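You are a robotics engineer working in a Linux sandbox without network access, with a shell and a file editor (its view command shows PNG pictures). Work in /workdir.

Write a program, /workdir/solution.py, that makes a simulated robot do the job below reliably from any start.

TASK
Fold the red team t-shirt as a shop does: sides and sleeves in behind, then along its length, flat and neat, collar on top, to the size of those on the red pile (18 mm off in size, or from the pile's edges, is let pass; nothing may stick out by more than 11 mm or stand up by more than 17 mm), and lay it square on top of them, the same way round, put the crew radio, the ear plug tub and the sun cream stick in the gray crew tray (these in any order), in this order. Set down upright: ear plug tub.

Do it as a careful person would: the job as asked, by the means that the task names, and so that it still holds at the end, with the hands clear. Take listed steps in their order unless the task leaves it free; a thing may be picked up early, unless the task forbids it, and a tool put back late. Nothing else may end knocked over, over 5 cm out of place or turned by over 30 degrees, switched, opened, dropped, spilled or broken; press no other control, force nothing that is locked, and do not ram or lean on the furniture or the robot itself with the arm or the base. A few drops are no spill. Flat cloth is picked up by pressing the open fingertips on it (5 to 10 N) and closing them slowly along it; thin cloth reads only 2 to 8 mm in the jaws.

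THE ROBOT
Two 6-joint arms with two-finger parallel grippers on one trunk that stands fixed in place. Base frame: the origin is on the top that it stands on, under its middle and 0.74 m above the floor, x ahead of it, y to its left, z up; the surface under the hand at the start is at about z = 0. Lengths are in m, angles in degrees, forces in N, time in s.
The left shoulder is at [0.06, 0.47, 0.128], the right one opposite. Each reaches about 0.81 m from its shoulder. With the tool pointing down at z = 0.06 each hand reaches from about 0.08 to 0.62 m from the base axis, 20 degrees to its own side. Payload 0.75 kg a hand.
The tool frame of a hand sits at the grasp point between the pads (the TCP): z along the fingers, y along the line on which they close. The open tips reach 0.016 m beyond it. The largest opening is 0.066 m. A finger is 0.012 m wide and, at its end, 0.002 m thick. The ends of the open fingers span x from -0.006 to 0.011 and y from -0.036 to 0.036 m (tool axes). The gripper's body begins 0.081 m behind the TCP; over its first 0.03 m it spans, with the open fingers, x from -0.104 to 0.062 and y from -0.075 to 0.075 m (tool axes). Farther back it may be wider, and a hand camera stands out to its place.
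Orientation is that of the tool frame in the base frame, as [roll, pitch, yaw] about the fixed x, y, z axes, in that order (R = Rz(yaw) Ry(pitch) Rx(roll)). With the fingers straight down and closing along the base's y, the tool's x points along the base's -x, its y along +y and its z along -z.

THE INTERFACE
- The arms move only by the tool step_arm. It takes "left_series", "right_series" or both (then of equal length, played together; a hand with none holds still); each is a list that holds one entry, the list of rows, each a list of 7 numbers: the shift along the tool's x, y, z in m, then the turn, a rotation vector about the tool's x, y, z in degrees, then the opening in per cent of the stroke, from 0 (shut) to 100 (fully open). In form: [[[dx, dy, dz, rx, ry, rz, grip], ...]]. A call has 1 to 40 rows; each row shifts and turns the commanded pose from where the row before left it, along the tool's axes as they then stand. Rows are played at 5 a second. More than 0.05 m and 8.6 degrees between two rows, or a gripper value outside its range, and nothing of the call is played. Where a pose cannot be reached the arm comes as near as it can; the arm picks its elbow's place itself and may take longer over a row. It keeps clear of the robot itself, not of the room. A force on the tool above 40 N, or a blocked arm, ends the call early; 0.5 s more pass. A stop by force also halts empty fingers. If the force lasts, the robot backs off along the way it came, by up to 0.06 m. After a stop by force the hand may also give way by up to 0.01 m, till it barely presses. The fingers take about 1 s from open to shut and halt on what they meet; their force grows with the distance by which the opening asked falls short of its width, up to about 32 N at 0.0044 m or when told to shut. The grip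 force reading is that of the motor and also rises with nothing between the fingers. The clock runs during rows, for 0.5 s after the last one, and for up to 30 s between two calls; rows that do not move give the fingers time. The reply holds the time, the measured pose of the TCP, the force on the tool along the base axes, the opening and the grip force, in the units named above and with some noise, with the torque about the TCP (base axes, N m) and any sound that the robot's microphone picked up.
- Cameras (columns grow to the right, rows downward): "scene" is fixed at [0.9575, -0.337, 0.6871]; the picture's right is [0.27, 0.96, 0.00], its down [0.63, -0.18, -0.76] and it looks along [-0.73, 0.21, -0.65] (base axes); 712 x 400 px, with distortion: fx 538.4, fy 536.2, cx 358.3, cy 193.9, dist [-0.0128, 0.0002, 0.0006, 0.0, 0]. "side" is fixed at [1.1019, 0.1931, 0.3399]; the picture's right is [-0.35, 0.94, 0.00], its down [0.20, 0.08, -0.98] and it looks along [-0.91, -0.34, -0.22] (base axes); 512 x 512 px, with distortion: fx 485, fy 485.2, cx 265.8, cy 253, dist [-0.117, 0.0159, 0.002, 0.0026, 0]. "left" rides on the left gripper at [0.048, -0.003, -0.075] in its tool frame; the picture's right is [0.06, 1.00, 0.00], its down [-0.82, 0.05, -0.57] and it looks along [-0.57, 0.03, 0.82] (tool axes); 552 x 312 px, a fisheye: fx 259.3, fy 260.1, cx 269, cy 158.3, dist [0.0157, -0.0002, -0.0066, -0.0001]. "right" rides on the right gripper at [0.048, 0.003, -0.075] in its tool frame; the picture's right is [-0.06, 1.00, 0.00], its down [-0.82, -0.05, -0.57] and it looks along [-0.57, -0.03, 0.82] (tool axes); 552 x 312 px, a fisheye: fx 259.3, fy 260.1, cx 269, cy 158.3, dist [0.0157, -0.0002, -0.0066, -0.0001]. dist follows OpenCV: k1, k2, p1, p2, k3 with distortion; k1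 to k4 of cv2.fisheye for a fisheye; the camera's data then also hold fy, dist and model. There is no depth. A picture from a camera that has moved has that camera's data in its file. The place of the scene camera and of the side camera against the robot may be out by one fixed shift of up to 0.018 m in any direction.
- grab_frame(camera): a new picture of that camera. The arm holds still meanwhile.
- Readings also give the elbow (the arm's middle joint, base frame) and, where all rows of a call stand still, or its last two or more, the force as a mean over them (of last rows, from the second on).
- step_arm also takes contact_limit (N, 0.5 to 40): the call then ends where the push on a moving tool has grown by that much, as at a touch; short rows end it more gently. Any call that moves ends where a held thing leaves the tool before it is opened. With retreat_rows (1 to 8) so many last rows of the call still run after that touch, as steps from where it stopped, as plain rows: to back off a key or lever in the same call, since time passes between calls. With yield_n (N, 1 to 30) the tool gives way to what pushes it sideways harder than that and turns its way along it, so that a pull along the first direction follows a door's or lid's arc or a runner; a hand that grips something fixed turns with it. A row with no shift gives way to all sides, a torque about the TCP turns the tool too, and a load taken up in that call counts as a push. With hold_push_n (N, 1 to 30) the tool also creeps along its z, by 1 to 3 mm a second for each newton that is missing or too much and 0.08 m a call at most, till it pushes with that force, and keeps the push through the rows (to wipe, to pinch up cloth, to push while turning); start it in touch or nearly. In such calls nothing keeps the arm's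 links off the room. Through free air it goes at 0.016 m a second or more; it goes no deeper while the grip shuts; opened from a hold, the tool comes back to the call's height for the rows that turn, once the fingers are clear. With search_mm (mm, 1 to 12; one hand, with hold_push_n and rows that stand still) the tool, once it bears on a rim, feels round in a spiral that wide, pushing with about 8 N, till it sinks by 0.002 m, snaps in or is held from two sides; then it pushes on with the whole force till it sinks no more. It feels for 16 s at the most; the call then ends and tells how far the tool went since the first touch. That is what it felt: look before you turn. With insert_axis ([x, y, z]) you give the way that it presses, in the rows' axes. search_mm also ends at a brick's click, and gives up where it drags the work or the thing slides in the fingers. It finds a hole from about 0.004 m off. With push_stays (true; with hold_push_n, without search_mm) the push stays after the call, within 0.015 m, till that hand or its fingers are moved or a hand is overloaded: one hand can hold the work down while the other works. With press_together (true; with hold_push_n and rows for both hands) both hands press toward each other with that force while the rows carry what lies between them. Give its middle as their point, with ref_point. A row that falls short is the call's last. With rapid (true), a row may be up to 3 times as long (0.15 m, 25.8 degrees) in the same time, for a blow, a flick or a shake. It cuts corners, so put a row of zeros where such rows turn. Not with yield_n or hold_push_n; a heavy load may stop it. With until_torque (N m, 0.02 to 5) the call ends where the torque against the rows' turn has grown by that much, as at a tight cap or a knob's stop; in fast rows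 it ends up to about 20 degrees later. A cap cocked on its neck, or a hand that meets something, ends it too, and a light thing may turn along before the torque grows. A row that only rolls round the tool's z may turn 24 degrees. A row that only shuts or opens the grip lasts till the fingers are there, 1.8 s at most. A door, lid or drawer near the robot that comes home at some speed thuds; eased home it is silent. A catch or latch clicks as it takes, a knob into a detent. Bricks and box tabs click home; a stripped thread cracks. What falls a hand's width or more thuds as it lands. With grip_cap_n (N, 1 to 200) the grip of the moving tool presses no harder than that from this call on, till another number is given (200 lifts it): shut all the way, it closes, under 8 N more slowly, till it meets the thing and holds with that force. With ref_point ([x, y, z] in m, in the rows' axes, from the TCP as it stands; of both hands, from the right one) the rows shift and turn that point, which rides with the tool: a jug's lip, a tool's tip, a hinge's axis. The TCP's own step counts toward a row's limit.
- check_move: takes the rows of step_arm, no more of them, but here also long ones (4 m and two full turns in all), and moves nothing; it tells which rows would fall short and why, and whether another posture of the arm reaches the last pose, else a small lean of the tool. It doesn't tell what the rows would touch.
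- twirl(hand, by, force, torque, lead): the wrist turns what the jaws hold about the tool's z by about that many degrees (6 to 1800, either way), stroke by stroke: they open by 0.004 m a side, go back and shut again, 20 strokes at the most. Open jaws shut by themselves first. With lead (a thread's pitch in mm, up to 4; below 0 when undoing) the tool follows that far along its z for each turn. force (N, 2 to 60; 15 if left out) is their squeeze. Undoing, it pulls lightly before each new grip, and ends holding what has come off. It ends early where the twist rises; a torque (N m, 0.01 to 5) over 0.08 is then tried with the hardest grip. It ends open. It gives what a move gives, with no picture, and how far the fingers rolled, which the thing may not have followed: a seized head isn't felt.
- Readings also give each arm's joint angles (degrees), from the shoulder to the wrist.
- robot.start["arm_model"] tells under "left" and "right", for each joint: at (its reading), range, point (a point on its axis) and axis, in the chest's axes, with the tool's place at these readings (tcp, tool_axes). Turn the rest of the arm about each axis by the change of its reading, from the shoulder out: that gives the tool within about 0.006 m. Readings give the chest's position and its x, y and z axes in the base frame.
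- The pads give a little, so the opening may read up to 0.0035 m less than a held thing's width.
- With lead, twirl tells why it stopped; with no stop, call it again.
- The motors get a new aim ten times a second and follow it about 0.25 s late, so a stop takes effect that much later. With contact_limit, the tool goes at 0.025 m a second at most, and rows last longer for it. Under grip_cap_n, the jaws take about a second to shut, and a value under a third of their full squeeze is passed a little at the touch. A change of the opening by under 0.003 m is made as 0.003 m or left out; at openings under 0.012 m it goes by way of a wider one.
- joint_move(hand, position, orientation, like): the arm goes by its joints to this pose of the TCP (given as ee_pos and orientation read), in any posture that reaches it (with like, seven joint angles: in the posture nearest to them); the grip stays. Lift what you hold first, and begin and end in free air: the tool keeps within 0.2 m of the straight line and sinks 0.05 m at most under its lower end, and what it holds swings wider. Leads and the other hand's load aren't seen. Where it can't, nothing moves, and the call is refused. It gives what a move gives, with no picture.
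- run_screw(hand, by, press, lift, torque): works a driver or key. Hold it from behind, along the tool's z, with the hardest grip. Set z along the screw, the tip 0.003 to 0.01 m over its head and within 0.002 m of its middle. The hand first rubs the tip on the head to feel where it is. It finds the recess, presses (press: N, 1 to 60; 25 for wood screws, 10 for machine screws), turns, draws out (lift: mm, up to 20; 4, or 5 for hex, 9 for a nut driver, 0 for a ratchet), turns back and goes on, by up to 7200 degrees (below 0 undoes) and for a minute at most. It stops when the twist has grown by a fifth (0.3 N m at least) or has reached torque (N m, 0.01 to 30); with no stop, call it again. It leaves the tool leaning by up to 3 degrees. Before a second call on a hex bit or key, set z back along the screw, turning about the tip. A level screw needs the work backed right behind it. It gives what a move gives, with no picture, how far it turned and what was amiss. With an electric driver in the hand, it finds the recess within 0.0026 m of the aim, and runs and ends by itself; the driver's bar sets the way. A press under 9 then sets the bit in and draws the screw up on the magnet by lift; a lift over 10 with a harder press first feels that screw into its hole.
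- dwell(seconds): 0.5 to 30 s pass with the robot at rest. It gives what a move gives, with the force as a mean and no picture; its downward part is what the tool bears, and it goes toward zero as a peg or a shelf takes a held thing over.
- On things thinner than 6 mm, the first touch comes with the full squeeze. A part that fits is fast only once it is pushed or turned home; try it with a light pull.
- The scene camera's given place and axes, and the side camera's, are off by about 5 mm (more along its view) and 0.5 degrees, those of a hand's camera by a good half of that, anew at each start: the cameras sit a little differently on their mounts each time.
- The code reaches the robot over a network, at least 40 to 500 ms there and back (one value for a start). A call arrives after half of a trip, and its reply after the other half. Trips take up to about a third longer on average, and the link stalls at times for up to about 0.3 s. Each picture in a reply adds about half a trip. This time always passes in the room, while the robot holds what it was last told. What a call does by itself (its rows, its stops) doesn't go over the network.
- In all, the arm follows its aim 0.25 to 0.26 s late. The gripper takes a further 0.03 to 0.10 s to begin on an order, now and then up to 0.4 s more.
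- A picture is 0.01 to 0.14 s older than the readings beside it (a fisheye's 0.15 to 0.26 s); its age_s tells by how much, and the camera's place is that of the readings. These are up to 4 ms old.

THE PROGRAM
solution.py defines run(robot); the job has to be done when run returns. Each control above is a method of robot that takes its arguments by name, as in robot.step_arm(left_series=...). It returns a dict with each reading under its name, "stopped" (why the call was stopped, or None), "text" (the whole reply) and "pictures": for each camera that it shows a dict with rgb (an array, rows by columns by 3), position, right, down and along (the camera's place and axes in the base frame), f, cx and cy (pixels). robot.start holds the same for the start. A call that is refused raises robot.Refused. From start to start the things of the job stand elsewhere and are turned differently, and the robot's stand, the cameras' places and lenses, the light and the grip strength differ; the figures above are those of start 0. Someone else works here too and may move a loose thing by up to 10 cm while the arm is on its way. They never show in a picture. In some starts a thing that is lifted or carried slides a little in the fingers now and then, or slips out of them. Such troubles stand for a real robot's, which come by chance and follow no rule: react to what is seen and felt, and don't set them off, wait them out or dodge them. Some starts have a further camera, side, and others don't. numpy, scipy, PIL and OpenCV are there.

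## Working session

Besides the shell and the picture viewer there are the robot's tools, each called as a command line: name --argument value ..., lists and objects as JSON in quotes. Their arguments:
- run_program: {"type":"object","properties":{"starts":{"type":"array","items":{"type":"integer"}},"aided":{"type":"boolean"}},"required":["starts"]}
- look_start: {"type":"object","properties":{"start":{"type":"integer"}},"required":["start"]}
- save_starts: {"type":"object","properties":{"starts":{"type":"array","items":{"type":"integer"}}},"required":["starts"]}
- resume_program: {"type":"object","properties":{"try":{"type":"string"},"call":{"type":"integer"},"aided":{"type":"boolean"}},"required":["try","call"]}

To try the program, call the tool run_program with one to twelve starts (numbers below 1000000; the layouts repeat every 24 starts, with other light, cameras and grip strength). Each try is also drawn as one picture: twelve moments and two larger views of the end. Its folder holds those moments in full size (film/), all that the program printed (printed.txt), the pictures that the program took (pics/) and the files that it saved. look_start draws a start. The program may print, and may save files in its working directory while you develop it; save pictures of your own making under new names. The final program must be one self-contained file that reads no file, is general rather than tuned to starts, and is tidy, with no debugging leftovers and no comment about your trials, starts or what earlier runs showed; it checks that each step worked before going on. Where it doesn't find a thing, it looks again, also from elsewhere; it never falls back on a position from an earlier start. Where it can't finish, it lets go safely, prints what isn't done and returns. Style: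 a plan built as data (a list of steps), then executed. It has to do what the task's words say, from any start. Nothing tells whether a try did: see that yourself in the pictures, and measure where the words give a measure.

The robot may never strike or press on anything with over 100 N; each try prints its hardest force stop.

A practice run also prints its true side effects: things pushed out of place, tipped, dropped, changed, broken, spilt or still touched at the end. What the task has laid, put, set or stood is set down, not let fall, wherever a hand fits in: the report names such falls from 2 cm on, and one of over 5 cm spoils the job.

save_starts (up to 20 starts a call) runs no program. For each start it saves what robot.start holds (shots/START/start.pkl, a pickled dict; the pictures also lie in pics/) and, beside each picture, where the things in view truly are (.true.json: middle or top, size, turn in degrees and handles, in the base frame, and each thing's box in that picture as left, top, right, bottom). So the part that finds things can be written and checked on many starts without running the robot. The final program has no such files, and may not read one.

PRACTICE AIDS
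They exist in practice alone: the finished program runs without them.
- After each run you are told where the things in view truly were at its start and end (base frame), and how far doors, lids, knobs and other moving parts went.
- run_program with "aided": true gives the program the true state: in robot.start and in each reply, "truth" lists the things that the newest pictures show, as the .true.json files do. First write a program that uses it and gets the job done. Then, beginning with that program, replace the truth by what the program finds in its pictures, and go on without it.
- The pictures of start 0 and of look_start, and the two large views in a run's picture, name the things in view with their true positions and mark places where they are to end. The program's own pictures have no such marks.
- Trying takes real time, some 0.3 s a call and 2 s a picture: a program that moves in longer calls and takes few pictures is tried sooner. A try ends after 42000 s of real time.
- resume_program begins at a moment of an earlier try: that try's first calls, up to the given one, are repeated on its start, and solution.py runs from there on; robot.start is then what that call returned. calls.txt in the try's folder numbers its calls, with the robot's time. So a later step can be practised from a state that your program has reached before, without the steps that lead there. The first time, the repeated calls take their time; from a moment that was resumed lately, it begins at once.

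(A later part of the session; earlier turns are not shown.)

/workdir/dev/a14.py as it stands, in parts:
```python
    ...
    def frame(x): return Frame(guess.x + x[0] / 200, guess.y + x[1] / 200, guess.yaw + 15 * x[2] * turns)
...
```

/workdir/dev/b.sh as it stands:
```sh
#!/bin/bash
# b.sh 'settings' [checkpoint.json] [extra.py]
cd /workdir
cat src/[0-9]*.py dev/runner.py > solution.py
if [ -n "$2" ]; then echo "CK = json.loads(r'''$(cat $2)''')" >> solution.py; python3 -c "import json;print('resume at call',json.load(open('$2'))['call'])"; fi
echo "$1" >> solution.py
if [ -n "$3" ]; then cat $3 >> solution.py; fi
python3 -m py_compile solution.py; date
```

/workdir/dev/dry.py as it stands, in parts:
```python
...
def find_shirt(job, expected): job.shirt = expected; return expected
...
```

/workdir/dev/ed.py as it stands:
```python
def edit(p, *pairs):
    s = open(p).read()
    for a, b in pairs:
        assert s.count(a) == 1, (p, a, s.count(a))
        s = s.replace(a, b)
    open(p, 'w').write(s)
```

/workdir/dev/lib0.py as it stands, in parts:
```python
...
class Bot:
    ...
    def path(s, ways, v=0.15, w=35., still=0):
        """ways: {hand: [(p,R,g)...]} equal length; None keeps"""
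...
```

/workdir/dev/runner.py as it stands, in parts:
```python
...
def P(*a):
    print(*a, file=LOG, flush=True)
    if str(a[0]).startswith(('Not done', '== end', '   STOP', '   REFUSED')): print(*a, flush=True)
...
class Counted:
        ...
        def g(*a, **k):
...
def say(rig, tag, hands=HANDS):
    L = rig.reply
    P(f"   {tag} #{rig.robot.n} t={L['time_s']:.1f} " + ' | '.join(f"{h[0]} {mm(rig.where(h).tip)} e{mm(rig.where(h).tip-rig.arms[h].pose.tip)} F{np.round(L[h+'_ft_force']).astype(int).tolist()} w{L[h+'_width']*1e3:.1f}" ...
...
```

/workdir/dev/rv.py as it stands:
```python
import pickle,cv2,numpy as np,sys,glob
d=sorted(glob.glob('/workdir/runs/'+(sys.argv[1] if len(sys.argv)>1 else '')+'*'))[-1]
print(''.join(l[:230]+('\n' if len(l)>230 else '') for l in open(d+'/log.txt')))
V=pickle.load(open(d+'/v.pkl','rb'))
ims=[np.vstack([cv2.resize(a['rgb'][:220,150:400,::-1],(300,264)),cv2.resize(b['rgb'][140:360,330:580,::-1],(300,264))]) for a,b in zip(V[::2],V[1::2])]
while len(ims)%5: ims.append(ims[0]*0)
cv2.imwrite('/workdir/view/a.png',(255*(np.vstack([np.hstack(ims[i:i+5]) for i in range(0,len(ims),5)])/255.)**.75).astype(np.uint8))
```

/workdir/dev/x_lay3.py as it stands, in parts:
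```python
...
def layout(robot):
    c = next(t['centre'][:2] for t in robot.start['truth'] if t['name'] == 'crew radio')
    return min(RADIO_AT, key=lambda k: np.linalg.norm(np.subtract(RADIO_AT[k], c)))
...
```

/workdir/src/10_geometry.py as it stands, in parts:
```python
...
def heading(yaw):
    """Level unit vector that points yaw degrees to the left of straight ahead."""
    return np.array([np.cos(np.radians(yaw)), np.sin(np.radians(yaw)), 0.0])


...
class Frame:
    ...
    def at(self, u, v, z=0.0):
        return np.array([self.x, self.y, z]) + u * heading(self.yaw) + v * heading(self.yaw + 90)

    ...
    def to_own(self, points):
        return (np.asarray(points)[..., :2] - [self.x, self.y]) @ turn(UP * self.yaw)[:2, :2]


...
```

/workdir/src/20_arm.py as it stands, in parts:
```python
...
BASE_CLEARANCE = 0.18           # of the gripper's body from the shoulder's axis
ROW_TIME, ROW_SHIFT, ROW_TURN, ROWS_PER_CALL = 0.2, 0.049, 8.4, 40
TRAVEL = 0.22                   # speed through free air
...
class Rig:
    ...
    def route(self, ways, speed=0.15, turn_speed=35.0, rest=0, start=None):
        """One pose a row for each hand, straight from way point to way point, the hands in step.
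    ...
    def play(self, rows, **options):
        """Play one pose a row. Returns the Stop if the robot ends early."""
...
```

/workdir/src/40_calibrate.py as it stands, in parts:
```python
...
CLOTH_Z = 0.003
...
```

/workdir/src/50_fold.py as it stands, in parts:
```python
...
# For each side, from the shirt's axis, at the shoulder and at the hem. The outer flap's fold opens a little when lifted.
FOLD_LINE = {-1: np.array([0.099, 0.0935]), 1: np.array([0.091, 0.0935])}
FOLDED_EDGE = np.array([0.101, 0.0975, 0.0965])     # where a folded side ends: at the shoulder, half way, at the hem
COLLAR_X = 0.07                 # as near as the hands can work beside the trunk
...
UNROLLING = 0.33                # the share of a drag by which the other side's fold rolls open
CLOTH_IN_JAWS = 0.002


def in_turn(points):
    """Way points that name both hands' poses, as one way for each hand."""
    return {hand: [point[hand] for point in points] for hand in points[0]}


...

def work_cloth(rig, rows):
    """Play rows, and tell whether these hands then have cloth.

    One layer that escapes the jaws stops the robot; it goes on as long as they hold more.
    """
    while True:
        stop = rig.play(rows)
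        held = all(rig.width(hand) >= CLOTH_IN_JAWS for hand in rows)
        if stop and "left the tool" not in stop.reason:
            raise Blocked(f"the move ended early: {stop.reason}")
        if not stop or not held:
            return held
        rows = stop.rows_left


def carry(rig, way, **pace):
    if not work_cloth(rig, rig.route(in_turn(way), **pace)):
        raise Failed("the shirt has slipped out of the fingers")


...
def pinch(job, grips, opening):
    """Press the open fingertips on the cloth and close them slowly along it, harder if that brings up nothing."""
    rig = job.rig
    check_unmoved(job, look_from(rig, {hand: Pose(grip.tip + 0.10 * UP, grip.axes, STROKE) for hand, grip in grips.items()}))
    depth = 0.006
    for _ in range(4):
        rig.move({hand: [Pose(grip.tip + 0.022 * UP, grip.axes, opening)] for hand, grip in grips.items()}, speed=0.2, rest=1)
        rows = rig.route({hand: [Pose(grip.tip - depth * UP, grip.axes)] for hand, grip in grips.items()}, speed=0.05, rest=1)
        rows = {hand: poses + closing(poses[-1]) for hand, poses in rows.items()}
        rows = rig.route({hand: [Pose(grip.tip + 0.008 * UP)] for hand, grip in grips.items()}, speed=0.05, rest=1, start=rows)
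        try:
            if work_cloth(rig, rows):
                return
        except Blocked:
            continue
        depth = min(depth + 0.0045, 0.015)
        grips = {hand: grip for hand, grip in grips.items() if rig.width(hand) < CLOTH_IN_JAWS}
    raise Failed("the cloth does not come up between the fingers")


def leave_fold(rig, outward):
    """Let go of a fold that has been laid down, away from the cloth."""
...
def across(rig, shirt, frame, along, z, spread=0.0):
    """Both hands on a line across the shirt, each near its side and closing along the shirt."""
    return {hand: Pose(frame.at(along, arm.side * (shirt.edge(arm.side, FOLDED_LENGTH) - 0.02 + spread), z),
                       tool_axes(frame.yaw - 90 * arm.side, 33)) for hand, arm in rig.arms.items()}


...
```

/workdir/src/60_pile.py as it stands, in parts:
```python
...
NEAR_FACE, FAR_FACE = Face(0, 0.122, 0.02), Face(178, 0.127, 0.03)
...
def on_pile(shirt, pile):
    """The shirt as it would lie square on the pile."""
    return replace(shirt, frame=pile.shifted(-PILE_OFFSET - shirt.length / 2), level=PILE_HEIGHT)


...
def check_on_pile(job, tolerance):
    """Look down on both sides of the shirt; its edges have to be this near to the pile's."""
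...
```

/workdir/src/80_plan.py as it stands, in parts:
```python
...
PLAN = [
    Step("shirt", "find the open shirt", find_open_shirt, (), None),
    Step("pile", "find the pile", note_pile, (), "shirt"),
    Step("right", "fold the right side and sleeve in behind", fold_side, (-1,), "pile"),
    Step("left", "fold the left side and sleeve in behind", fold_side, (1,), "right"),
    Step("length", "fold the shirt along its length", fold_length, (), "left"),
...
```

```bash
cd /workdir; python3 dev/rv.py
```

```text
   work_cloth #0 t=141.6 l [338, 110, 11] e[-1, -2, 0] F[0, -1, -4] w4.0 | r [341, -30, 13] e[0, 0, 2] F[1, 1, -4] w7.6
   GRIP start [(0.004, 33.0), (0.0076, 8.8)]
   start #0 t=141.6 l [338, 110, 11] e[-1, -2, 0] F[0, -1, -4] w4.0 | r [341, -30, 13] e[0, 0, 2] F[1, 1, -4] w7.6
   run #1 t=142.7 l [338, 109, 13] e[-1, -2, 2] F[3, -2, -4] w4.4 | r [341, -30, 14] e[0, 0, 2] F[1, 1, -5] w7.6
   GRIP capped [(0.0044, 10.9), (0.0076, 8.5)]
   work_cloth #2 t=147.2 l [319, 111, 22] e[-2, -2, 2] F[-4, 4, 2] w4.4 | r [323, -33, 22] e[-1, -1, 2] F[-4, -4, 2] w7.6
   GRIP carried [(0.0044, 10.2), (0.0076, 8.8)]
   carried #2 t=147.2 l [319, 111, 22] e[-2, -2, 2] F[-4, 4, 2] w4.4 | r [323, -33, 22] e[-1, -1, 2] F[-4, -4, 2] w7.6
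   TRUE [[131, 136, 2], [125, -61, 7], [326, -60, 16], [319, 128, 10]] 0.045
   left #5 t=149.8 l [349, 112, 60] e[-2, -1, 0] F[0, -1, -4] w26.0 | r [353, -35, 61] e[-1, -3, 1] F[0, 0, -4] w26.0
   TRUE [[131, 136, 2], [125, -61, 6], [341, -59, 19], [336, 124, 19]] 0.044
   GRIP left [(0.026, 0.0), (0.026, 0.1)]
```

```bash
cd /workdir; cat > /tmp/e.py <<'EOF'
import sys; sys.path.insert(0,'dev')
from ed import edit
edit('src/50_fold.py',
 ('CLOTH_IN_JAWS = 0.002\n', 'CLOTH_IN_JAWS = 0.002\nFULL_SQUEEZE, EASY_SQUEEZE = 200, 10\n'),
 ('def work_cloth(rig, rows):', 'def work_cloth(rig, rows, squeeze):'),
 ('        stop = rig.play(rows)\n        held', '        stop = rig.play(rows, grip_cap_n=squeeze)\n        held'),
 ('''def carry(rig, way, **pace):
    if not work_cloth(rig, rig.route(in_turn(way), **pace)):''', '''def carry(rig, way, **pace):
    """Move pinched cloth with an easy grip. Under a hard one it can work into a pad and cling to it."""
    if not work_cloth(rig, rig.route(in_turn(way), **pace), EASY_SQUEEZE):'''),
 ('            if work_cloth(rig, rows):', '            if work_cloth(rig, rows, FULL_SQUEEZE):'))
EOF
python3 /tmp/e.py; dev/b.sh "CAP=0; SPREAD=0.002" "" dev/x_rel2.py; OMP_NUM_THREADS=1 python3 dev/fl.py -s lay 074 076 | cut -c1-150; for d in runs/074* runs/076*; do awk '/^== /{s=$2} /STOP/{printf "%s ", s}' $d/log.txt | sed "s|^|${d#runs/} |;s/$/\n/"; done
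```

```text
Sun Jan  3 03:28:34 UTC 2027
V- 074/168 | L[134,126,107] R[129,120,108] w263 n[-113,16] f[113,124] t74 slide 0 g4.8/4.2
V- 074/169 | L[123,116,104] R[114,111,110] w237 n[-105,-4] f[116,118] t81 slide 0 g3.9/5.5
V- 074/170 | L[116,113,104] R[115,111,106] w231 n[-104,18] f[121,123] t75 slide 0 g4.7/7.0
V- 074/171 | L[129,123,106] R[132,127,111] w261 n[-105,-4] f[120,120] t76 slide 0 g6.5/4.6
V- 074/172 | L[134,126,113] R[113,109,104] w247 n[-104,10] f[119,128] t72 slide 0 g6.1/6.2
V- 074/173 | L[116,116,109] R[112,110,109] w228 n[-107,-1] f[123,123] t76 slide 0 g4.6/7.1
V- 074/174 | L[113,111,102] R[119,118,115] w232 n[-106,5] f[121,122] t69 slide 0 g6.5/6.7
V- 074/175 | L[127,120,111] R[114,112,108] w241 n[-108,-7] f[117,123] t75 slide 0 g5.7/6.0
V- 074/176 | L[109,109,98] R[121,114,110] w230 n[-105,-2] f[112,127] t73 slide 0 g6.0/5.2
V- 074/177 | L[116,114,108] R[122,119,111] w238 n[-102,7] f[122,125] t72 slide 0 g4.8/6.2
V- 074/178 | L[108,108,100] R[136,129,113] w244 n[-110,-25] f[115,120] t70 slide 4 g4.4/6.3
V- 074/179 | L[111,111,104] R[126,124,114] w237 n[-103,-28] f[109,128] t74 slide 0 g2.2/5.5
V- 076/168 | L[108,106,98] R[118,117,108] w226 n[-110,-3] f[120,120] t72 slide 0 g5.3/5.5
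V- 076/171 | L[108,108,105] R[111,108,102] w219 n[-105,-2] f[121,132] t74 slide 0 g4.6/6.7
V- 076/178 | L[118,110,96] R[123,119,110] w241 n[-103,-7] f[116,125] t77 slide 0 g3.6/5.7
V- 076/179 | L[112,108,104] R[121,116,112] w233 n[-108,-14] f[121,126] t71 slide 1 g7.0/6.3
V- 076/180 | L[109,108,103] R[113,110,107] w222 n[-97,-8] f[121,130] t72 slide 0 g4.8/5.6
V- 076/181 | L[126,122,106] R[108,108,108] w234 n[-103,21] f[120,129] t71 slide 0 g5.0/6.8
V- 076/182 | L[113,110,104] R[101,98,93] w214 n[-110,-2] f[119,119] t71 slide 0 g5.2/6.3
V- 076/183 | L[116,112,99] R[106,103,103] w222 n[-103,10] f[115,119] t78 slide 0 g6.2/5.5
V- 076/184 | L[108,107,97] R[114,109,103] w222 n[-103,-13] f[115,129] t71 slide 0 g2.7/6.9
V- 076/185 | L[116,114,106] R[111,107,99] w227 n[-109,-8] f[120,120] t75 slide 0 g4.1/4.1
V- 076/186 | L[113,107,97] R[111,107,102] w224 n[-110,-1] f[115,118] t74 slide 0 g6.5/5.0
V- 076/187 | L[112,111,104] R[118,117,104] w230 n[-107,12] f[119,130] t76 slide 0 g5.9/4.6
074_start169 lay 
074_start170 length lay 
074_start173 length 
074_start174 length 
074_start179 length 
076_start171 lay 
076_start179 lay 
076_start180 length 
076_start181 lay 
076_start182 length 
076_start183 length 
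076_start185 length 
```

resume_program --try "077_start199" --call 86 --aided true

```text
start 199: the program ran to its end; ended at 149 s after 6 calls; force stops 0; side effects: none; picture: runs/085_start199/film.png
truly, at the start (base frame, m): red team t-shirt middle [0.371, 0.05, 0.002], its own corners (two of the hem, then the upper outer ends) [[0.631, -0.132, 0.002], [0.631, 0.232, 0.003], [0.244, 0.324, 0.003], [0.244, -0.224, 0.003]], the middle of its top edge [0.147, 0.05, 0.002], 100% lying open; crew radio middle [0.572, -0.248, 0.015], turned 88.0 degrees; gray crew tray top [0.385, -0.35, 0.004], turned 90.0 degrees; ear plug tub middle [0.521, -0.332, 0.023], turned 91.0 degrees; sun cream stick middle [0.578, -0.406, 0.035], turned 102.0 degrees; folded team t-shirt middle [0.373, 0.471, 0.031], turned 110.0 degrees; folded team t-shirt middle [0.375, 0.464, 0.01], turned 108.0 degrees; gray crew tray middle [0.385, -0.35, 0.015], turned 90.0 degrees
truly, at the end (base frame, m): red team t-shirt middle [0.245, 0.031, 0.015], its own corners (two of the hem, then the upper outer ends) [[0.29, -0.014, 0.001], [0.289, 0.065, 0.001], [0.197, -0.032, 0.013], [0.199, 0.094, 0.013]], the middle of its top edge [0.116, 0.04, 0.002], 27% lying open; crew radio middle [0.572, -0.248, 0.015], turned 88.0 degrees; gray crew tray top [0.385, -0.35, 0.004], turned 90.0 degrees; ear plug tub middle [0.521, -0.332, 0.023], turned 91.0 degrees; sun cream stick middle [0.578, -0.406, 0.035], turned 102.0 degrees; gray crew tray middle [0.385, -0.35, 0.015], turned 90.0 degrees; folded team t-shirt middle [0.373, 0.471, 0.031], turned 110.0 degrees; folded team t-shirt middle [0.375, 0.464, 0.01], turned 108.0 degrees
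```

```bash
cd /workdir; python3 dev/rv.py; cat dev/x_lay3.py; cat dev/lp.py | head -40
```

```text
   work_cloth #0 t=141.6 l [338, 110, 11] e[-1, -2, 0] F[0, -1, -4] w4.0 | r [341, -30, 13] e[0, 0, 2] F[1, 1, -4] w7.6
   GRIP start [(0.004, 33.0), (0.0076, 8.8)]
   start #0 t=141.6 l [338, 110, 11] e[-1, -2, 0] F[0, -1, -4] w4.0 | r [341, -30, 13] e[0, 0, 2] F[1, 1, -4] w7.6
   work_cloth #1 t=146.2 l [319, 111, 20] e[-3, -2, 0] F[-4, 4, 2] w4.4 | r [324, -33, 21] e[-1, 0, 1] F[-5, -4, 3] w7.6
   GRIP carried [(0.0044, 10.8), (0.0076, 8.7)]
   carried #1 t=146.2 l [319, 111, 20] e[-3, -2, 0] F[-4, 4, 2] w4.4 | r [324, -33, 21] e[-1, 0, 1] F[-5, -4, 3] w7.6
   TRUE [[130, 137, 3], [122, -60, 8], [326, -59, 16], [319, 128, 7]] 0.043
   left #4 t=148.5 l [350, 111, 60] e[-2, -2, 0] F[0, 0, -4] w26.0 | r [354, -34, 61] e[0, -2, 1] F[-1, 1, -4] w26.0
   TRUE [[130, 137, 3], [122, -60, 7], [340, -59, 19], [336, 124, 18]] 0.043
   GRIP left [(0.026, 0.1), (0.026, 0.1)]

RADIO_AT = {0: [0.506, -0.208], 1: [0.417, -0.208], 2: [0.384, -0.236], 3: [0.499, -0.222], 4: [0.504, -0.226], 5: [0.503, -0.244], 6: [0.505, -0.224], 7: [0.572, -0.248], 8: [0.502, -0.259], 9: [0.572, -0.193], 10: [0.517, -0.218], 11: [0.523, -0.219], 12: [0.506, -0.24], 13: [0.547, -0.202], 14: [0.389, -0.239], 15: [0.566, -0.198], 16: [0.372, -0.196], 17: [0.422, -0.208], 18: [0.463, -0.238], 19: [0.562, -0.198], 20: [0.508, -0.21], 21: [0.514, -0.242], 22: [0.521, -0.218], 23: [0.563, -0.211]}
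def layout(robot):
    c = next(t['centre'][:2] for t in robot.start['truth'] if t['name'] == 'crew radio')
    return min(RADIO_AT, key=lambda k: np.linalg.norm(np.subtract(RADIO_AT[k], c)))
def across2(rig, shirt, frame, along, z, inset, lean):
    return {hand: Pose(frame.at(along, arm.side * (shirt.edge(arm.side, FOLDED_LENGTH) - inset), z),
                       tool_axes(frame.yaw - 90 * arm.side, lean)) for hand, arm in rig.arms.items()}
def lay_variant(job):
    rig, pile = job.rig, job.pile
    k = layout(rig.robot) % len(VARIANTS); P('   VARIANT', k); o = dict(inset=0.02, lean=33, spread=0.002, back=0.014, opening=0.04, roll=0); o.update(VARIANTS[k])
    shirt = find_shirt(job, job.shirt)
    pinch(job, across2(rig, shirt, shirt.frame, shirt.length - o['back'], CLOTH_Z + 0.004, o['inset'], o['lean']), o['opening'])
    carry(rig, [across2(rig, shirt, pile, along, z, o['inset'] - o['spread'], o['lean']) for along, z in o.get('stroke', LAYING_STROKE)], speed=0.245, turn_speed=42)
    leave_fold(rig, heading(pile.yaw))
    job.shirt = on_pile(replace(shirt, edges=dict.fromkeys(shirt.edges, FOLDED_EDGE), skew=0), pile)
    try: check_on_pile(job)
    except Failed as e: P('   CHECK FAILED', e)
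PLAN[6] = PLAN[6]._replace(action=lay_variant)
import sys,glob,re,pickle,numpy as np
sys.path.insert(0,'/workdir/dev')
from sl import parse,own,I
for a in sys.argv[1:]:
  X=[]
  for d in sorted(glob.glob(f'runs/{a}*')):
    o=parse(d); L=open(d+'/log.txt').read(); k=re.search(r'VARIANT (\d+)',L)
    if 'lay' not in o or 'N' not in o['lay'] or 'H' not in o['lay'] or o['lay']['N'][2]<30: continue
    f,l=o['fetch'],o['lay']; H=l['H']; 
    def fr(h): d_=h[0]-h[1]; return ((h[0]+h[1])[:2]/2, np.degrees(np.arctan2(-d_[0],d_[1])))
    F0=fr(H[0]); F1=fr(H[-1]); 
    def st(F,t): return np.r_[own(F,t['N']),own(F,t['O']).ravel()]
    a0,a1=st(F0,f),st(F1,l); X.append(np.r_[a1-a0,a0[1],a1[1]])
    if len(sys.argv)==2: print(d[5:],k and k[1],I(X[-1]),H[-1][2:])
  X=np.array(X); print(a,len(X),'neck u,v | hemR u,v hemL u,v | sleeveL u,v sleeveR u,v | neck v0 v1'); print('  ',I(X.mean(0))); print('  ',I(X.std(0)))
```

```bash
cd /workdir && cat > /tmp/e.py <<'EOF'
import sys; sys.path.insert(0,'dev')
from ed import edit
edit('src/50_fold.py',
 ("FOLD_LINE = {-1: np.array([0.099, 0.0935]), 1: np.array([0.091, 0.0935])}", "FOLD_LINE = {-1: np.array([0.096, 0.0945]), 1: np.array([0.088, 0.0945])}"),
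 ("FOLDED_EDGE = np.array([0.101, 0.0975, 0.0965])     # where", "FOLDED_EDGE = np.array([0.098, 0.0965, 0.0975])     # where"))
EOF
python3 /tmp/e.py; sed -n 1,4p dev/x_lay3.py > dev/x_lay4.py; cat >> dev/x_lay4.py <<'EOF'
def lay_variant(job):
    rig, pile = job.rig, job.pile; g = globals()
    k = layout(rig.robot) % len(VARIANTS); P('   VARIANT', k); o = dict(spread=0.002); o.update(VARIANTS[k])
    shirt = find_shirt(job, job.shirt)
    room = shirt.frame.to_own(pile.at(-NEAR_FACE.depth, 0))[0]
    pinch(job, across(rig, shirt, shirt.frame, min(shirt.length - 0.014, room - 0.026), CLOTH_Z + 0.004), 0.04)
    rows = rig.route(in_turn([across(rig, shirt, pile, along / 1e3, z / 1e3, o['spread']) for along, z in o['stroke']]), speed=0.7, turn_speed=100)
    g['ROW_SHIFT'], g['ROW_TURN'] = 0.149, 25
    stop = rig.play(rows, grip_cap_n=EASY_SQUEEZE, rapid=True); say(rig, 'work_cloth')
    g['ROW_SHIFT'], g['ROW_TURN'] = 0.049, 8.4
    if stop: work_cloth(rig, stop.rows_left, EASY_SQUEEZE)
    leave_fold(rig, heading(pile.yaw))
    job.shirt = on_pile(replace(shirt, edges=dict.fromkeys(shirt.edges, FOLDED_EDGE), skew=0), pile)
    try: check_on_pile(job, 0.018)
    except Failed as e: P('   CHECK FAILED', e)
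PLAN[6] = PLAN[6]._replace(action=lay_variant)
EOF
dev/b.sh "STOP='lay'; SIDES=(); VARIANTS=[dict(stroke=[(-152,35),(-146,58),(-136,83),(-122,112),(-106,150),(-92,200),(-77,266),(-35,245),(6,205),(45,165),(69,132),(82,109),(92,89),(99,74),(103,60)]), dict(stroke=[(-152,35),(-146,58),(-134,88),(-116,130),(-96,190),(-76,274),(-15,234),(40,174),(69,132),(82,109),(92,89),(99,74),(103,60)])]" "" dev/x_lay4.py
```

```text
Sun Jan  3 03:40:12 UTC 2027
```

run_program --starts '[204,205,206,207,208,209,210,211,212,213,214,215]' --aided true

```text
start 204: the program ran to its end; ended at 238 s after 145 calls; force stops 0; side effects: te pile was pushed out of place; picture: runs/086_start204/film.png
truly, at the start (base frame, m): red team t-shirt middle [0.321, 0.05, 0.002], its own corners (two of the hem, then the upper outer ends) [[0.581, -0.132, 0.002], [0.581, 0.232, 0.003], [0.194, 0.324, 0.003], [0.194, -0.224, 0.003]], the middle of its top edge [0.097, 0.05, 0.002], 100% lying open; crew radio middle [0.506, -0.24, 0.015], turned 97.0 degrees; gray crew tray top [0.335, -0.35, 0.004], turned 90.0 degrees; ear plug tub middle [0.471, -0.339, 0.023], turned 81.0 degrees; sun cream stick middle [0.522, -0.433, 0.035], turned 108.0 degrees; folded team t-shirt middle [0.402, 0.454, 0.031], turned 88.0 degrees; folded team t-shirt middle [0.404, 0.453, 0.01], turned 85.0 degrees; gray crew tray middle [0.335, -0.35, 0.015], turned 90.0 degrees
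truly, at the end (base frame, m): red team t-shirt middle [0.49, 0.03, 0.052], its own corners (two of the hem, then the upper outer ends) [[0.371, 0.0, 0.05], [0.372, 0.067, 0.052], [0.437, -0.029, 0.055], [0.446, 0.066, 0.051]], the middle of its top edge [0.376, 0.039, 0.051], 28% lying open; crew radio middle [0.506, -0.24, 0.015], turned 97.0 degrees; gray crew tray top [0.335, -0.35, 0.004], turned 90.0 degrees; ear plug tub middle [0.471, -0.339, 0.023], turned 81.0 degrees; sun cream stick middle [0.522, -0.433, 0.035], turned 108.0 degrees; gray crew tray middle [0.335, -0.35, 0.015], turned 90.0 degrees
== end t=237 real=1422 call=145

start 205: the program ran to its end; ended at 280 s after 141 calls; force stops 0; side effects: te pile was pushed out of place; picture: runs/086_start205/film.png
truly, at the start (base frame, m): red team t-shirt middle [0.371, 0.05, 0.002], its own corners (two of the hem, then the upper outer ends) [[0.631, -0.132, 0.002], [0.631, 0.232, 0.003], [0.244, 0.324, 0.003], [0.244, -0.224, 0.003]], the middle of its top edge [0.147, 0.05, 0.002], 100% lying open; crew radio middle [0.547, -0.202, 0.015], turned 97.0 degrees; gray crew tray top [0.385, -0.35, 0.004], turned 90.0 degrees; ear plug tub middle [0.565, -0.281, 0.023], turned 67.0 degrees; sun cream stick middle [0.557, -0.417, 0.035], turned 105.0 degrees; gray crew tray middle [0.385, -0.35, 0.015], turned 90.0 degrees
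truly, at the end (base frame, m): red team t-shirt middle [0.498, 0.032, 0.052], its own corners (two of the hem, then the upper outer ends) [[0.377, -0.012, 0.052], [0.381, 0.077, 0.051], [0.423, 0.002, 0.05], [0.448, 0.068, 0.051]], the middle of its top edge [0.384, 0.029, 0.05], 29% lying open; crew radio middle [0.547, -0.202, 0.015], turned 97.0 degrees; gray crew tray top [0.385, -0.35, 0.004], turned 90.0 degrees; ear plug tub middle [0.565, -0.281, 0.023], turned 67.0 degrees; sun cream stick middle [0.557, -0.417, 0.035], turned 105.0 degrees; gray crew tray middle [0.385, -0.35, 0.015], turned 90.0 degrees
== end t=278 real=1481 call=141

start 206: the program ran to its end; ended at 262 s after 148 calls; force stops 0; side effects: te pile was pushed out of place; picture: runs/086_start206/film.png
truly, at the start (base frame, m): red team t-shirt middle [0.321, 0.0, 0.002], its own corners (two of the hem, then the upper outer ends) [[0.581, -0.182, 0.002], [0.581, 0.182, 0.003], [0.194, 0.274, 0.003], [0.194, -0.274, 0.003]], the middle of its top edge [0.097, 0.0, 0.002], 100% lying open; crew radio middle [0.389, -0.239, 0.015], turned 91.0 degrees; gray crew tray top [0.335, -0.4, 0.004], turned 90.0 degrees; ear plug tub middle [0.55, -0.398, 0.023], turned 118.0 degrees; sun cream stick middle [0.525, -0.329, 0.035], turned 122.0 degrees; folded team t-shirt middle [0.361, 0.419, 0.031], turned 107.0 degrees; folded team t-shirt middle [0.363, 0.41, 0.01], turned 105.0 degrees; gray crew tray middle [0.335, -0.4, 0.015], turned 90.0 degrees
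truly, at the end (base frame, m): red team t-shirt middle [0.503, 0.022, 0.052], its own corners (two of the hem, then the upper outer ends) [[0.387, -0.005, 0.052], [0.382, 0.037, 0.053], [0.448, -0.05, 0.058], [0.449, 0.054, 0.051]], the middle of its top edge [0.39, 0.04, 0.054], 26% lying open; crew radio middle [0.389, -0.239, 0.015], turned 91.0 degrees; gray crew tray top [0.335, -0.4, 0.004], turned 90.0 degrees; ear plug tub middle [0.55, -0.398, 0.023], turned 118.0 degrees; sun cream stick middle [0.525, -0.329, 0.035], turned 122.0 degrees; gray crew tray middle [0.335, -0.4, 0.015], turned 90.0 degrees
   STOP 136 step_arm stopped in row 7 (left hand): the held thing left the tool; the commanded pose is now the measured one | time_s: 241.7 left_ee_pos: [0.3249, 0.0961, 0.0281] left_orientation: [-177.0, 35.0, 95.1] left_ft_force: [-0.5, 0.3, 4.0] left_wrist_torque: [-0.03, 0.13, -0.04] left_width: 0.0178 left_grip_force: 3.0 left_joint angles: [44.3, 18.1, 0.0, 114.5, 51.3, 31.9, -82.5] left_elbow: [0.167, 0.3651, 0.395]
== end t=261 real=1422 call=148

start 207: the program ran to its end; ended at 293 s after 154 calls; force stops 0; side effects: te pile was pushed out of place; picture: runs/086_start207/film.png
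truly, at the start (base frame, m): red team t-shirt middle [0.371, 0.05, 0.002], its own corners (two of the hem, then the upper outer ends) [[0.631, -0.132, 0.002], [0.631, 0.232, 0.003], [0.244, 0.324, 0.003], [0.244, -0.224, 0.003]], the middle of its top edge [0.147, 0.05, 0.002], 100% lying open; crew radio middle [0.566, -0.198, 0.015], turned 71.0 degrees; gray crew tray top [0.385, -0.35, 0.004], turned 90.0 degrees; ear plug tub middle [0.586, -0.372, 0.023], turned 115.0 degrees; sun cream stick middle [0.516, -0.395, 0.035], turned 90.0 degrees; folded team t-shirt middle [0.414, 0.472, 0.031], turned 95.0 degrees; folded team t-shirt middle [0.414, 0.466, 0.01], turned 92.0 degrees; gray crew tray middle [0.385, -0.35, 0.015], turned 90.0 degrees
truly, at the end (base frame, m): red team t-shirt middle [0.474, 0.04, 0.051], its own corners (two of the hem, then the upper outer ends) [[0.34, -0.003, 0.045], [0.344, 0.115, 0.046], [0.404, 0.005, 0.05], [0.444, 0.077, 0.049]], the middle of its top edge [0.367, 0.046, 0.048], 30% lying open; crew radio middle [0.566, -0.198, 0.015], turned 71.0 degrees; gray crew tray top [0.385, -0.35, 0.004], turned 90.0 degrees; ear plug tub middle [0.586, -0.372, 0.023], turned 115.0 degrees; sun cream stick middle [0.516, -0.395, 0.035], turned 90.0 degrees; gray crew tray middle [0.385, -0.35, 0.015], turned 90.0 degrees
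   STOP 142 step_arm stopped in row 7 (right hand): the held thing left the tool; the commanded pose is now the measured one | time_s: 271.4 left_ee_pos: [0.3095, 0.1209, 0.022] left_orientation: [-178.1, 33.2, 87.7] left_ft_force: [0.0, 0.6, 2.9] left_wrist_torque: [0.06, -0.14, 0.06] left_width: 0.0175 left_grip_force: 2.1 left_joint angles: [42.7, 16.1, 0.0, 118.5, 50.2, 34.7, -89.8] left_elbow: [0.1631, 0.375, 0.4002] r
== end t=292 real=1509 call=154

start 208: the program ran to its end; ended at 249 s after 151 calls; force stops 0; side effects: te pile was pushed out of place; picture: runs/086_start208/film.png
truly, at the start (base frame, m): red team t-shirt middle [0.321, 0.05, 0.002], its own corners (two of the hem, then the upper outer ends) [[0.581, -0.132, 0.002], [0.581, 0.232, 0.003], [0.194, 0.324, 0.003], [0.194, -0.224, 0.003]], the middle of its top edge [0.097, 0.05, 0.002], 100% lying open; crew radio middle [0.372, -0.196, 0.015], turned 69.0 degrees; gray crew tray top [0.335, -0.35, 0.004], turned 90.0 degrees; ear plug tub middle [0.492, -0.316, 0.023], turned 80.0 degrees; sun cream stick middle [0.476, -0.453, 0.035], turned 111.0 degrees; folded team t-shirt middle [0.38, 0.485, 0.031], turned 73.0 degrees; folded team t-shirt middle [0.381, 0.481, 0.01], turned 70.0 degrees; gray crew tray middle [0.335, -0.35, 0.015], turned 90.0 degrees
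truly, at the end (base frame, m): red team t-shirt middle [0.483, 0.036, 0.052], its own corners (two of the hem, then the upper outer ends) [[0.351, 0.005, 0.051], [0.362, 0.087, 0.053], [0.44, -0.031, 0.061], [0.456, 0.097, 0.051]], the middle of its top edge [0.367, 0.024, 0.049], 28% lying open; crew radio middle [0.372, -0.196, 0.015], turned 69.0 degrees; gray crew tray top [0.335, -0.35, 0.004], turned 90.0 degrees; ear plug tub middle [0.492, -0.316, 0.023], turned 80.0 degrees; sun cream stick middle [0.476, -0.453, 0.035], turned 111.0 degrees; gray crew tray middle [0.335, -0.35, 0.015], turned 90.0 degrees
   STOP 84 step_arm stopped in row 9 (left hand): the held thing left the tool; the commanded pose is now the measured one | time_s: 123.4 left_ee_pos: [0.3369, 0.1197, 0.0206] left_orientation: [177.9, 33.3, 88.2] left_ft_force: [-3.0, 2.0, 2.5] left_wrist_torque: [-0.03, -0.1, 0.12] left_width: 0.0141 left_grip_force: 1.5 left_joint angles: [41.4, 17.7, 0.0, 116.3, 49.5, 31.6, -89.7] left_elbow: [0.1711, 0.3721, 0.3959]
   STOP 139 step_arm stopped in row 7 (right hand): the held thing left the tool; the commanded pose is now the measured one | time_s: 229.7 left_ee_pos: [0.3173, 0.116, 0.0232] left_orientation: [178.8, 32.8, 87.2] left_ft_force: [-1.9, 1.6, 3.9] left_wrist_torque: [-0.03, 0.06, 0.07] left_width: 0.0181 left_grip_force: 4.2 left_joint angles: [43.6, 16.2, 0.0, 117.9, 48.8, 31.8, -88.1] left_elbow: [0.1622, 0.373, 0.4001] r
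== end t=248 real=1453 call=151

start 209: the program ran to its end; ended at 237 s after 148 calls; force stops 0; side effects: te pile was pushed out of place; picture: runs/086_start209/film.png
truly, at the start (base frame, m): red team t-shirt middle [0.321, 0.05, 0.002], its own corners (two of the hem, then the upper outer ends) [[0.581, -0.132, 0.002], [0.581, 0.232, 0.003], [0.194, 0.324, 0.003], [0.194, -0.224, 0.003]], the middle of its top edge [0.097, 0.05, 0.002], 100% lying open; crew radio middle [0.422, -0.208, 0.015], turned 80.0 degrees; gray crew tray top [0.335, -0.35, 0.004], turned 90.0 degrees; ear plug tub middle [0.53, -0.242, 0.023], turned 66.0 degrees; sun cream stick middle [0.476, -0.404, 0.035], turned 100.0 degrees; gray crew tray middle [0.335, -0.35, 0.015], turned 90.0 degrees
truly, at the end (base frame, m): red team t-shirt middle [0.511, 0.024, 0.052], its own corners (two of the hem, then the upper outer ends) [[0.377, -0.022, 0.046], [0.39, 0.074, 0.05], [0.47, -0.036, 0.06], [0.466, 0.073, 0.051]], the middle of its top edge [0.396, 0.023, 0.049], 28% lying open; crew radio middle [0.422, -0.208, 0.015], turned 80.0 degrees; gray crew tray top [0.335, -0.35, 0.004], turned 90.0 degrees; ear plug tub middle [0.53, -0.242, 0.023], turned 66.0 degrees; sun cream stick middle [0.476, -0.404, 0.035], turned 100.0 degrees; gray crew tray middle [0.335, -0.35, 0.015], turned 90.0 degrees
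   STOP 84 step_arm stopped in row 9 (left hand): the held thing left the tool; the commanded pose is now the measured one | time_s: 120.2 left_ee_pos: [0.3408, 0.1167, 0.024] left_orientation: [178.7, 35.2, 91.3] left_ft_force: [-1.4, 0.9, 4.5] left_wrist_torque: [0.04, -0.1, 0.03] left_width: 0.016 left_grip_force: 0.1 left_joint angles: [41.0, 17.6, 0.0, 116.5, 53.5, 30.7, -90.7] left_elbow: [0.1709, 0.373, 0.396] righ
== end t=237 real=1392 call=148

start 210: the program ran to its end; ended at 248 s after 143 calls; force stops 0; side effects: te pile was pushed out of place; picture: runs/086_start210/film.png
truly, at the start (base frame, m): red team t-shirt middle [0.321, 0.0, 0.002], its own corners (two of the hem, then the upper outer ends) [[0.581, -0.182, 0.002], [0.581, 0.182, 0.003], [0.194, 0.274, 0.003], [0.194, -0.274, 0.003]], the middle of its top edge [0.097, 0.0, 0.002], 100% lying open; crew radio middle [0.463, -0.238, 0.015], turned 105.0 degrees; gray crew tray top [0.335, -0.4, 0.004], turned 90.0 degrees; ear plug tub middle [0.528, -0.411, 0.023], turned 65.0 degrees; sun cream stick middle [0.464, -0.324, 0.035], turned 81.0 degrees; folded team t-shirt middle [0.405, 0.422, 0.031], turned 77.0 degrees; folded team t-shirt middle [0.407, 0.423, 0.01], turned 74.0 degrees; gray crew tray middle [0.335, -0.4, 0.015], turned 90.0 degrees
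truly, at the end (base frame, m): red team t-shirt middle [0.486, 0.038, 0.053], its own corners (two of the hem, then the upper outer ends) [[0.369, 0.01, 0.052], [0.36, 0.052, 0.053], [0.427, -0.024, 0.054], [0.43, 0.082, 0.051]], the middle of its top edge [0.374, 0.047, 0.054], 27% lying open; crew radio middle [0.463, -0.238, 0.015], turned 105.0 degrees; gray crew tray top [0.335, -0.4, 0.004], turned 90.0 degrees; ear plug tub middle [0.528, -0.411, 0.023], turned 65.0 degrees; sun cream stick middle [0.464, -0.324, 0.035], turned 81.0 degrees; gray crew tray middle [0.335, -0.4, 0.015], turned 90.0 degrees
   STOP 84 step_arm stopped in row 8 (left hand): the held thing left the tool; the commanded pose is now the measured one | time_s: 132.7 left_ee_pos: [0.3412, 0.0912, 0.0248] left_orientation: [179.8, 35.3, 93.4] left_ft_force: [-0.5, -0.7, 4.1] left_wrist_torque: [0.07, -0.04, -0.03] left_width: 0.022 left_grip_force: 0.1 left_joint angles: [43.9, 19.9, 0.0, 112.4, 50.8, 30.1, -83.6] left_elbow: [0.1741, 0.36, 0.39] ri
== end t=247 real=1409 call=143

start 211: the program ran to its end; ended at 247 s after 154 calls; force stops 0; side effects: te pile was pushed out of place; picture: runs/086_start211/film.png
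truly, at the start (base frame, m): red team t-shirt middle [0.371, 0.05, 0.002], its own corners (two of the hem, then the upper outer ends) [[0.631, -0.132, 0.002], [0.631, 0.232, 0.003], [0.244, 0.324, 0.003], [0.244, -0.224, 0.003]], the middle of its top edge [0.147, 0.05, 0.002], 100% lying open; crew radio middle [0.562, -0.198, 0.015], turned 100.0 degrees; gray crew tray top [0.385, -0.35, 0.004], turned 90.0 degrees; ear plug tub middle [0.589, -0.319, 0.023], turned 123.0 degrees; sun cream stick middle [0.559, -0.413, 0.035], turned 108.0 degrees; folded team t-shirt middle [0.381, 0.474, 0.031], turned 97.0 degrees; folded team t-shirt middle [0.38, 0.466, 0.01], turned 94.0 degrees; gray crew tray middle [0.385, -0.35, 0.015], turned 90.0 degrees
truly, at the end (base frame, m): red team t-shirt middle [0.483, 0.041, 0.052], its own corners (two of the hem, then the upper outer ends) [[0.359, -0.013, 0.051], [0.362, 0.083, 0.051], [0.44, -0.01, 0.057], [0.423, 0.075, 0.049]], the middle of its top edge [0.367, 0.046, 0.05], 28% lying open; crew radio middle [0.562, -0.198, 0.015], turned 100.0 degrees; gray crew tray top [0.385, -0.35, 0.004], turned 90.0 degrees; ear plug tub middle [0.589, -0.319, 0.023], turned 123.0 degrees; sun cream stick middle [0.559, -0.413, 0.035], turned 108.0 degrees; gray crew tray middle [0.385, -0.35, 0.015], turned 90.0 degrees
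   STOP 90 step_arm stopped in row 7 (left hand): the held thing left the tool; the commanded pose is now the measured one | time_s: 129.2 left_ee_pos: [0.3358, 0.1176, 0.0266] left_orientation: [-174.7, 35.9, 97.9] left_ft_force: [-0.8, 0.9, 1.8] left_wrist_torque: [0.0, 0.05, -0.01] left_width: 0.0299 left_grip_force: 0.1 left_joint angles: [40.1, 17.6, 0.0, 116.3, 54.9, 34.2, -87.3] left_elbow: [0.1731, 0.3751, 0.396] 
== end t=246 real=1382 call=154

start 212: the program ran to its end; ended at 249 s after 153 calls; force stops 0; side effects: te pile was pushed out of place; picture: runs/086_start212/film.png
truly, at the start (base frame, m): red team t-shirt middle [0.321, 0.1, 0.002], its own corners (two of the hem, then the upper outer ends) [[0.581, -0.082, 0.002], [0.581, 0.282, 0.003], [0.194, 0.374, 0.003], [0.194, -0.174, 0.003]], the middle of its top edge [0.097, 0.1, 0.002], 100% lying open; crew radio middle [0.508, -0.21, 0.015], turned 91.0 degrees; gray crew tray top [0.335, -0.3, 0.004], turned 90.0 degrees; ear plug tub middle [0.491, -0.293, 0.023], turned 87.0 degrees; sun cream stick middle [0.391, -0.425, 0.035], turned 86.0 degrees; folded team t-shirt middle [0.329, 0.533, 0.031], turned 114.0 degrees; folded team t-shirt middle [0.332, 0.529, 0.01], turned 111.0 degrees; gray crew tray middle [0.335, -0.3, 0.015], turned 90.0 degrees
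truly, at the end (base frame, m): red team t-shirt middle [0.485, 0.043, 0.053], its own corners (two of the hem, then the upper outer ends) [[0.36, -0.006, 0.051], [0.352, 0.077, 0.056], [0.436, -0.024, 0.057], [0.44, 0.086, 0.053]], the middle of its top edge [0.378, 0.05, 0.052], 27% lying open; crew radio middle [0.508, -0.21, 0.015], turned 91.0 degrees; gray crew tray top [0.335, -0.3, 0.004], turned 90.0 degrees; ear plug tub middle [0.491, -0.293, 0.023], turned 87.0 degrees; sun cream stick middle [0.391, -0.425, 0.035], turned 86.0 degrees; gray crew tray middle [0.335, -0.3, 0.015], turned 90.0 degrees
   STOP 84 step_arm stopped in row 9 (right hand): the held thing left the tool; the commanded pose is now the measured one | time_s: 120.4 left_ee_pos: [0.3413, 0.1138, 0.0221] left_orientation: [-178.6, 34.7, 92.2] left_ft_force: [-1.7, 1.5, 4.3] left_wrist_torque: [0.05, 0.01, -0.11] left_width: 0.0148 left_grip_force: 0.0 left_joint angles: [40.7, 18.9, 0.0, 114.5, 51.5, 33.5, -88.4] left_elbow: [0.1768, 0.3701, 0.3919
== end t=249 real=1435 call=153

start 213: the program ran to its end; ended at 262 s after 145 calls; force stops 0; side effects: te pile was pushed out of place; picture: runs/086_start213/film.png
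truly, at the start (base frame, m): red team t-shirt middle [0.321, 0.05, 0.002], its own corners (two of the hem, then the upper outer ends) [[0.581, -0.132, 0.002], [0.581, 0.232, 0.003], [0.194, 0.324, 0.003], [0.194, -0.224, 0.003]], the middle of its top edge [0.097, 0.05, 0.002], 100% lying open; crew radio middle [0.514, -0.242, 0.015], turned 125.0 degrees; gray crew tray top [0.335, -0.35, 0.004], turned 90.0 degrees; ear plug tub middle [0.507, -0.368, 0.023], turned 59.0 degrees; sun cream stick middle [0.541, -0.437, 0.035], turned 115.0 degrees; gray crew tray middle [0.335, -0.35, 0.015], turned 90.0 degrees
truly, at the end (base frame, m): red team t-shirt middle [0.478, 0.033, 0.052], its own corners (two of the hem, then the upper outer ends) [[0.35, -0.025, 0.051], [0.355, 0.121, 0.043], [0.41, -0.007, 0.051], [0.435, 0.066, 0.047]], the middle of its top edge [0.365, 0.031, 0.049], 30% lying open; crew radio middle [0.514, -0.242, 0.015], turned 125.0 degrees; gray crew tray top [0.335, -0.35, 0.004], turned 90.0 degrees; ear plug tub middle [0.507, -0.368, 0.023], turned 59.0 degrees; sun cream stick middle [0.541, -0.437, 0.035], turned 115.0 degrees; gray crew tray middle [0.335, -0.35, 0.015], turned 90.0 degrees
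== end t=262 real=1394 call=145

start 214: the program ran to its end; ended at 270 s after 154 calls; force stops 0; side effects: te pile was pushed out of place; picture: runs/086_start214/film.png
truly, at the start (base frame, m): red team t-shirt middle [0.371, 0.05, 0.002], its own corners (two of the hem, then the upper outer ends) [[0.631, -0.132, 0.002], [0.631, 0.232, 0.003], [0.244, 0.324, 0.003], [0.244, -0.224, 0.003]], the middle of its top edge [0.147, 0.05, 0.002], 100% lying open; crew radio middle [0.521, -0.218, 0.015], turned 91.0 degrees; gray crew tray top [0.385, -0.35, 0.004], turned 90.0 degrees; ear plug tub middle [0.531, -0.315, 0.023], turned 84.0 degrees; sun cream stick middle [0.542, -0.429, 0.035], turned 81.0 degrees; folded team t-shirt middle [0.382, 0.471, 0.031], turned 103.0 degrees; folded team t-shirt middle [0.383, 0.462, 0.01], turned 100.0 degrees; gray crew tray middle [0.385, -0.35, 0.015], turned 90.0 degrees
truly, at the end (base frame, m): red team t-shirt middle [0.507, 0.027, 0.052], its own corners (two of the hem, then the upper outer ends) [[0.378, -0.014, 0.052], [0.378, 0.067, 0.051], [0.477, -0.057, 0.061], [0.476, 0.093, 0.051]], the middle of its top edge [0.391, 0.024, 0.049], 27% lying open; crew radio middle [0.521, -0.218, 0.015], turned 91.0 degrees; gray crew tray top [0.385, -0.35, 0.004], turned 90.0 degrees; ear plug tub middle [0.531, -0.315, 0.023], turned 84.0 degrees; sun cream stick middle [0.542, -0.429, 0.035], turned 81.0 degrees; gray crew tray middle [0.385, -0.35, 0.015], turned 90.0 degrees
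   STOP 90 step_arm stopped in row 9 (right hand): the held thing left the tool; the commanded pose is now the measured one | time_s: 143.5 left_ee_pos: [0.3442, 0.1166, 0.0247] left_orientation: [-179.7, 35.9, 93.2] left_ft_force: [-1.0, 1.3, 3.7] left_wrist_torque: [0.06, -0.15, 0.05] left_width: 0.0146 left_grip_force: 0.2 left_joint angles: [40.3, 18.0, 0.0, 115.9, 54.5, 31.7, -90.6] left_elbow: [0.1739, 0.3728, 0.395]
== end t=270 real=1467 call=154

start 215: the program ran to its end; ended at 251 s after 152 calls; force stops 0; side effects: te pile was pushed out of place; picture: runs/086_start215/film.png
truly, at the start (base frame, m): red team t-shirt middle [0.371, 0.1, 0.002], its own corners (two of the hem, then the upper outer ends) [[0.631, -0.082, 0.002], [0.631, 0.282, 0.003], [0.244, 0.374, 0.003], [0.244, -0.174, 0.003]], the middle of its top edge [0.147, 0.1, 0.002], 100% lying open; crew radio middle [0.563, -0.211, 0.015], turned 76.0 degrees; gray crew tray top [0.385, -0.3, 0.004], turned 90.0 degrees; ear plug tub middle [0.532, -0.333, 0.023], turned 113.0 degrees; sun cream stick middle [0.547, -0.407, 0.035], turned 64.0 degrees; gray crew tray middle [0.385, -0.3, 0.015], turned 90.0 degrees
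truly, at the end (base frame, m): red team t-shirt middle [0.494, 0.061, 0.052], its own corners (two of the hem, then the upper outer ends) [[0.371, 0.015, 0.05], [0.37, 0.124, 0.048], [0.436, 0.009, 0.055], [0.446, 0.1, 0.048]], the middle of its top edge [0.378, 0.063, 0.049], 28% lying open; crew radio middle [0.563, -0.211, 0.015], turned 76.0 degrees; gray crew tray top [0.385, -0.3, 0.004], turned 90.0 degrees; ear plug tub middle [0.532, -0.333, 0.023], turned 113.0 degrees; sun cream stick middle [0.547, -0.407, 0.035], turned 64.0 degrees; gray crew tray middle [0.385, -0.3, 0.015], turned 90.0 degrees; folded team t-shirt middle [0.481, 0.055, 0.031], turned 94.0 degrees
   STOP 90 step_arm stopped in row 9 (right hand): the held thing left the tool; the commanded pose is now the measured one | time_s: 138.6 left_ee_pos: [0.3396, 0.1207, 0.0206] left_orientation: [176.5, 33.6, 88.4] left_ft_force: [0.6, 0.1, 4.4] left_wrist_torque: [0.07, -0.02, -0.03] left_width: 0.0155 left_grip_force: 0.0 left_joint angles: [41.4, 17.4, 0.0, 117.0, 50.7, 29.8, -90.6] left_elbow: [0.17, 0.3728, 0.3959] r
   STOP 140 step_arm stopped in row 7 (left hand): the held thing left the tool; the commanded pose is now the measured one | time_s: 231.8 left_ee_pos: [0.32, 0.1086, 0.0241] left_orientation: [177.0, 34.0, 90.5] left_ft_force: [0.8, -0.1, 2.8] left_wrist_torque: [0.01, 0.16, -0.1] left_width: 0.0195 left_grip_force: 0.4 left_joint angles: [45.2, 15.8, 0.0, 118.9, 51.2, 26.8, -86.3] left_elbow: [0.1579, 0.372, 0.4009] rig
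== end t=250 real=1484 call=152
```

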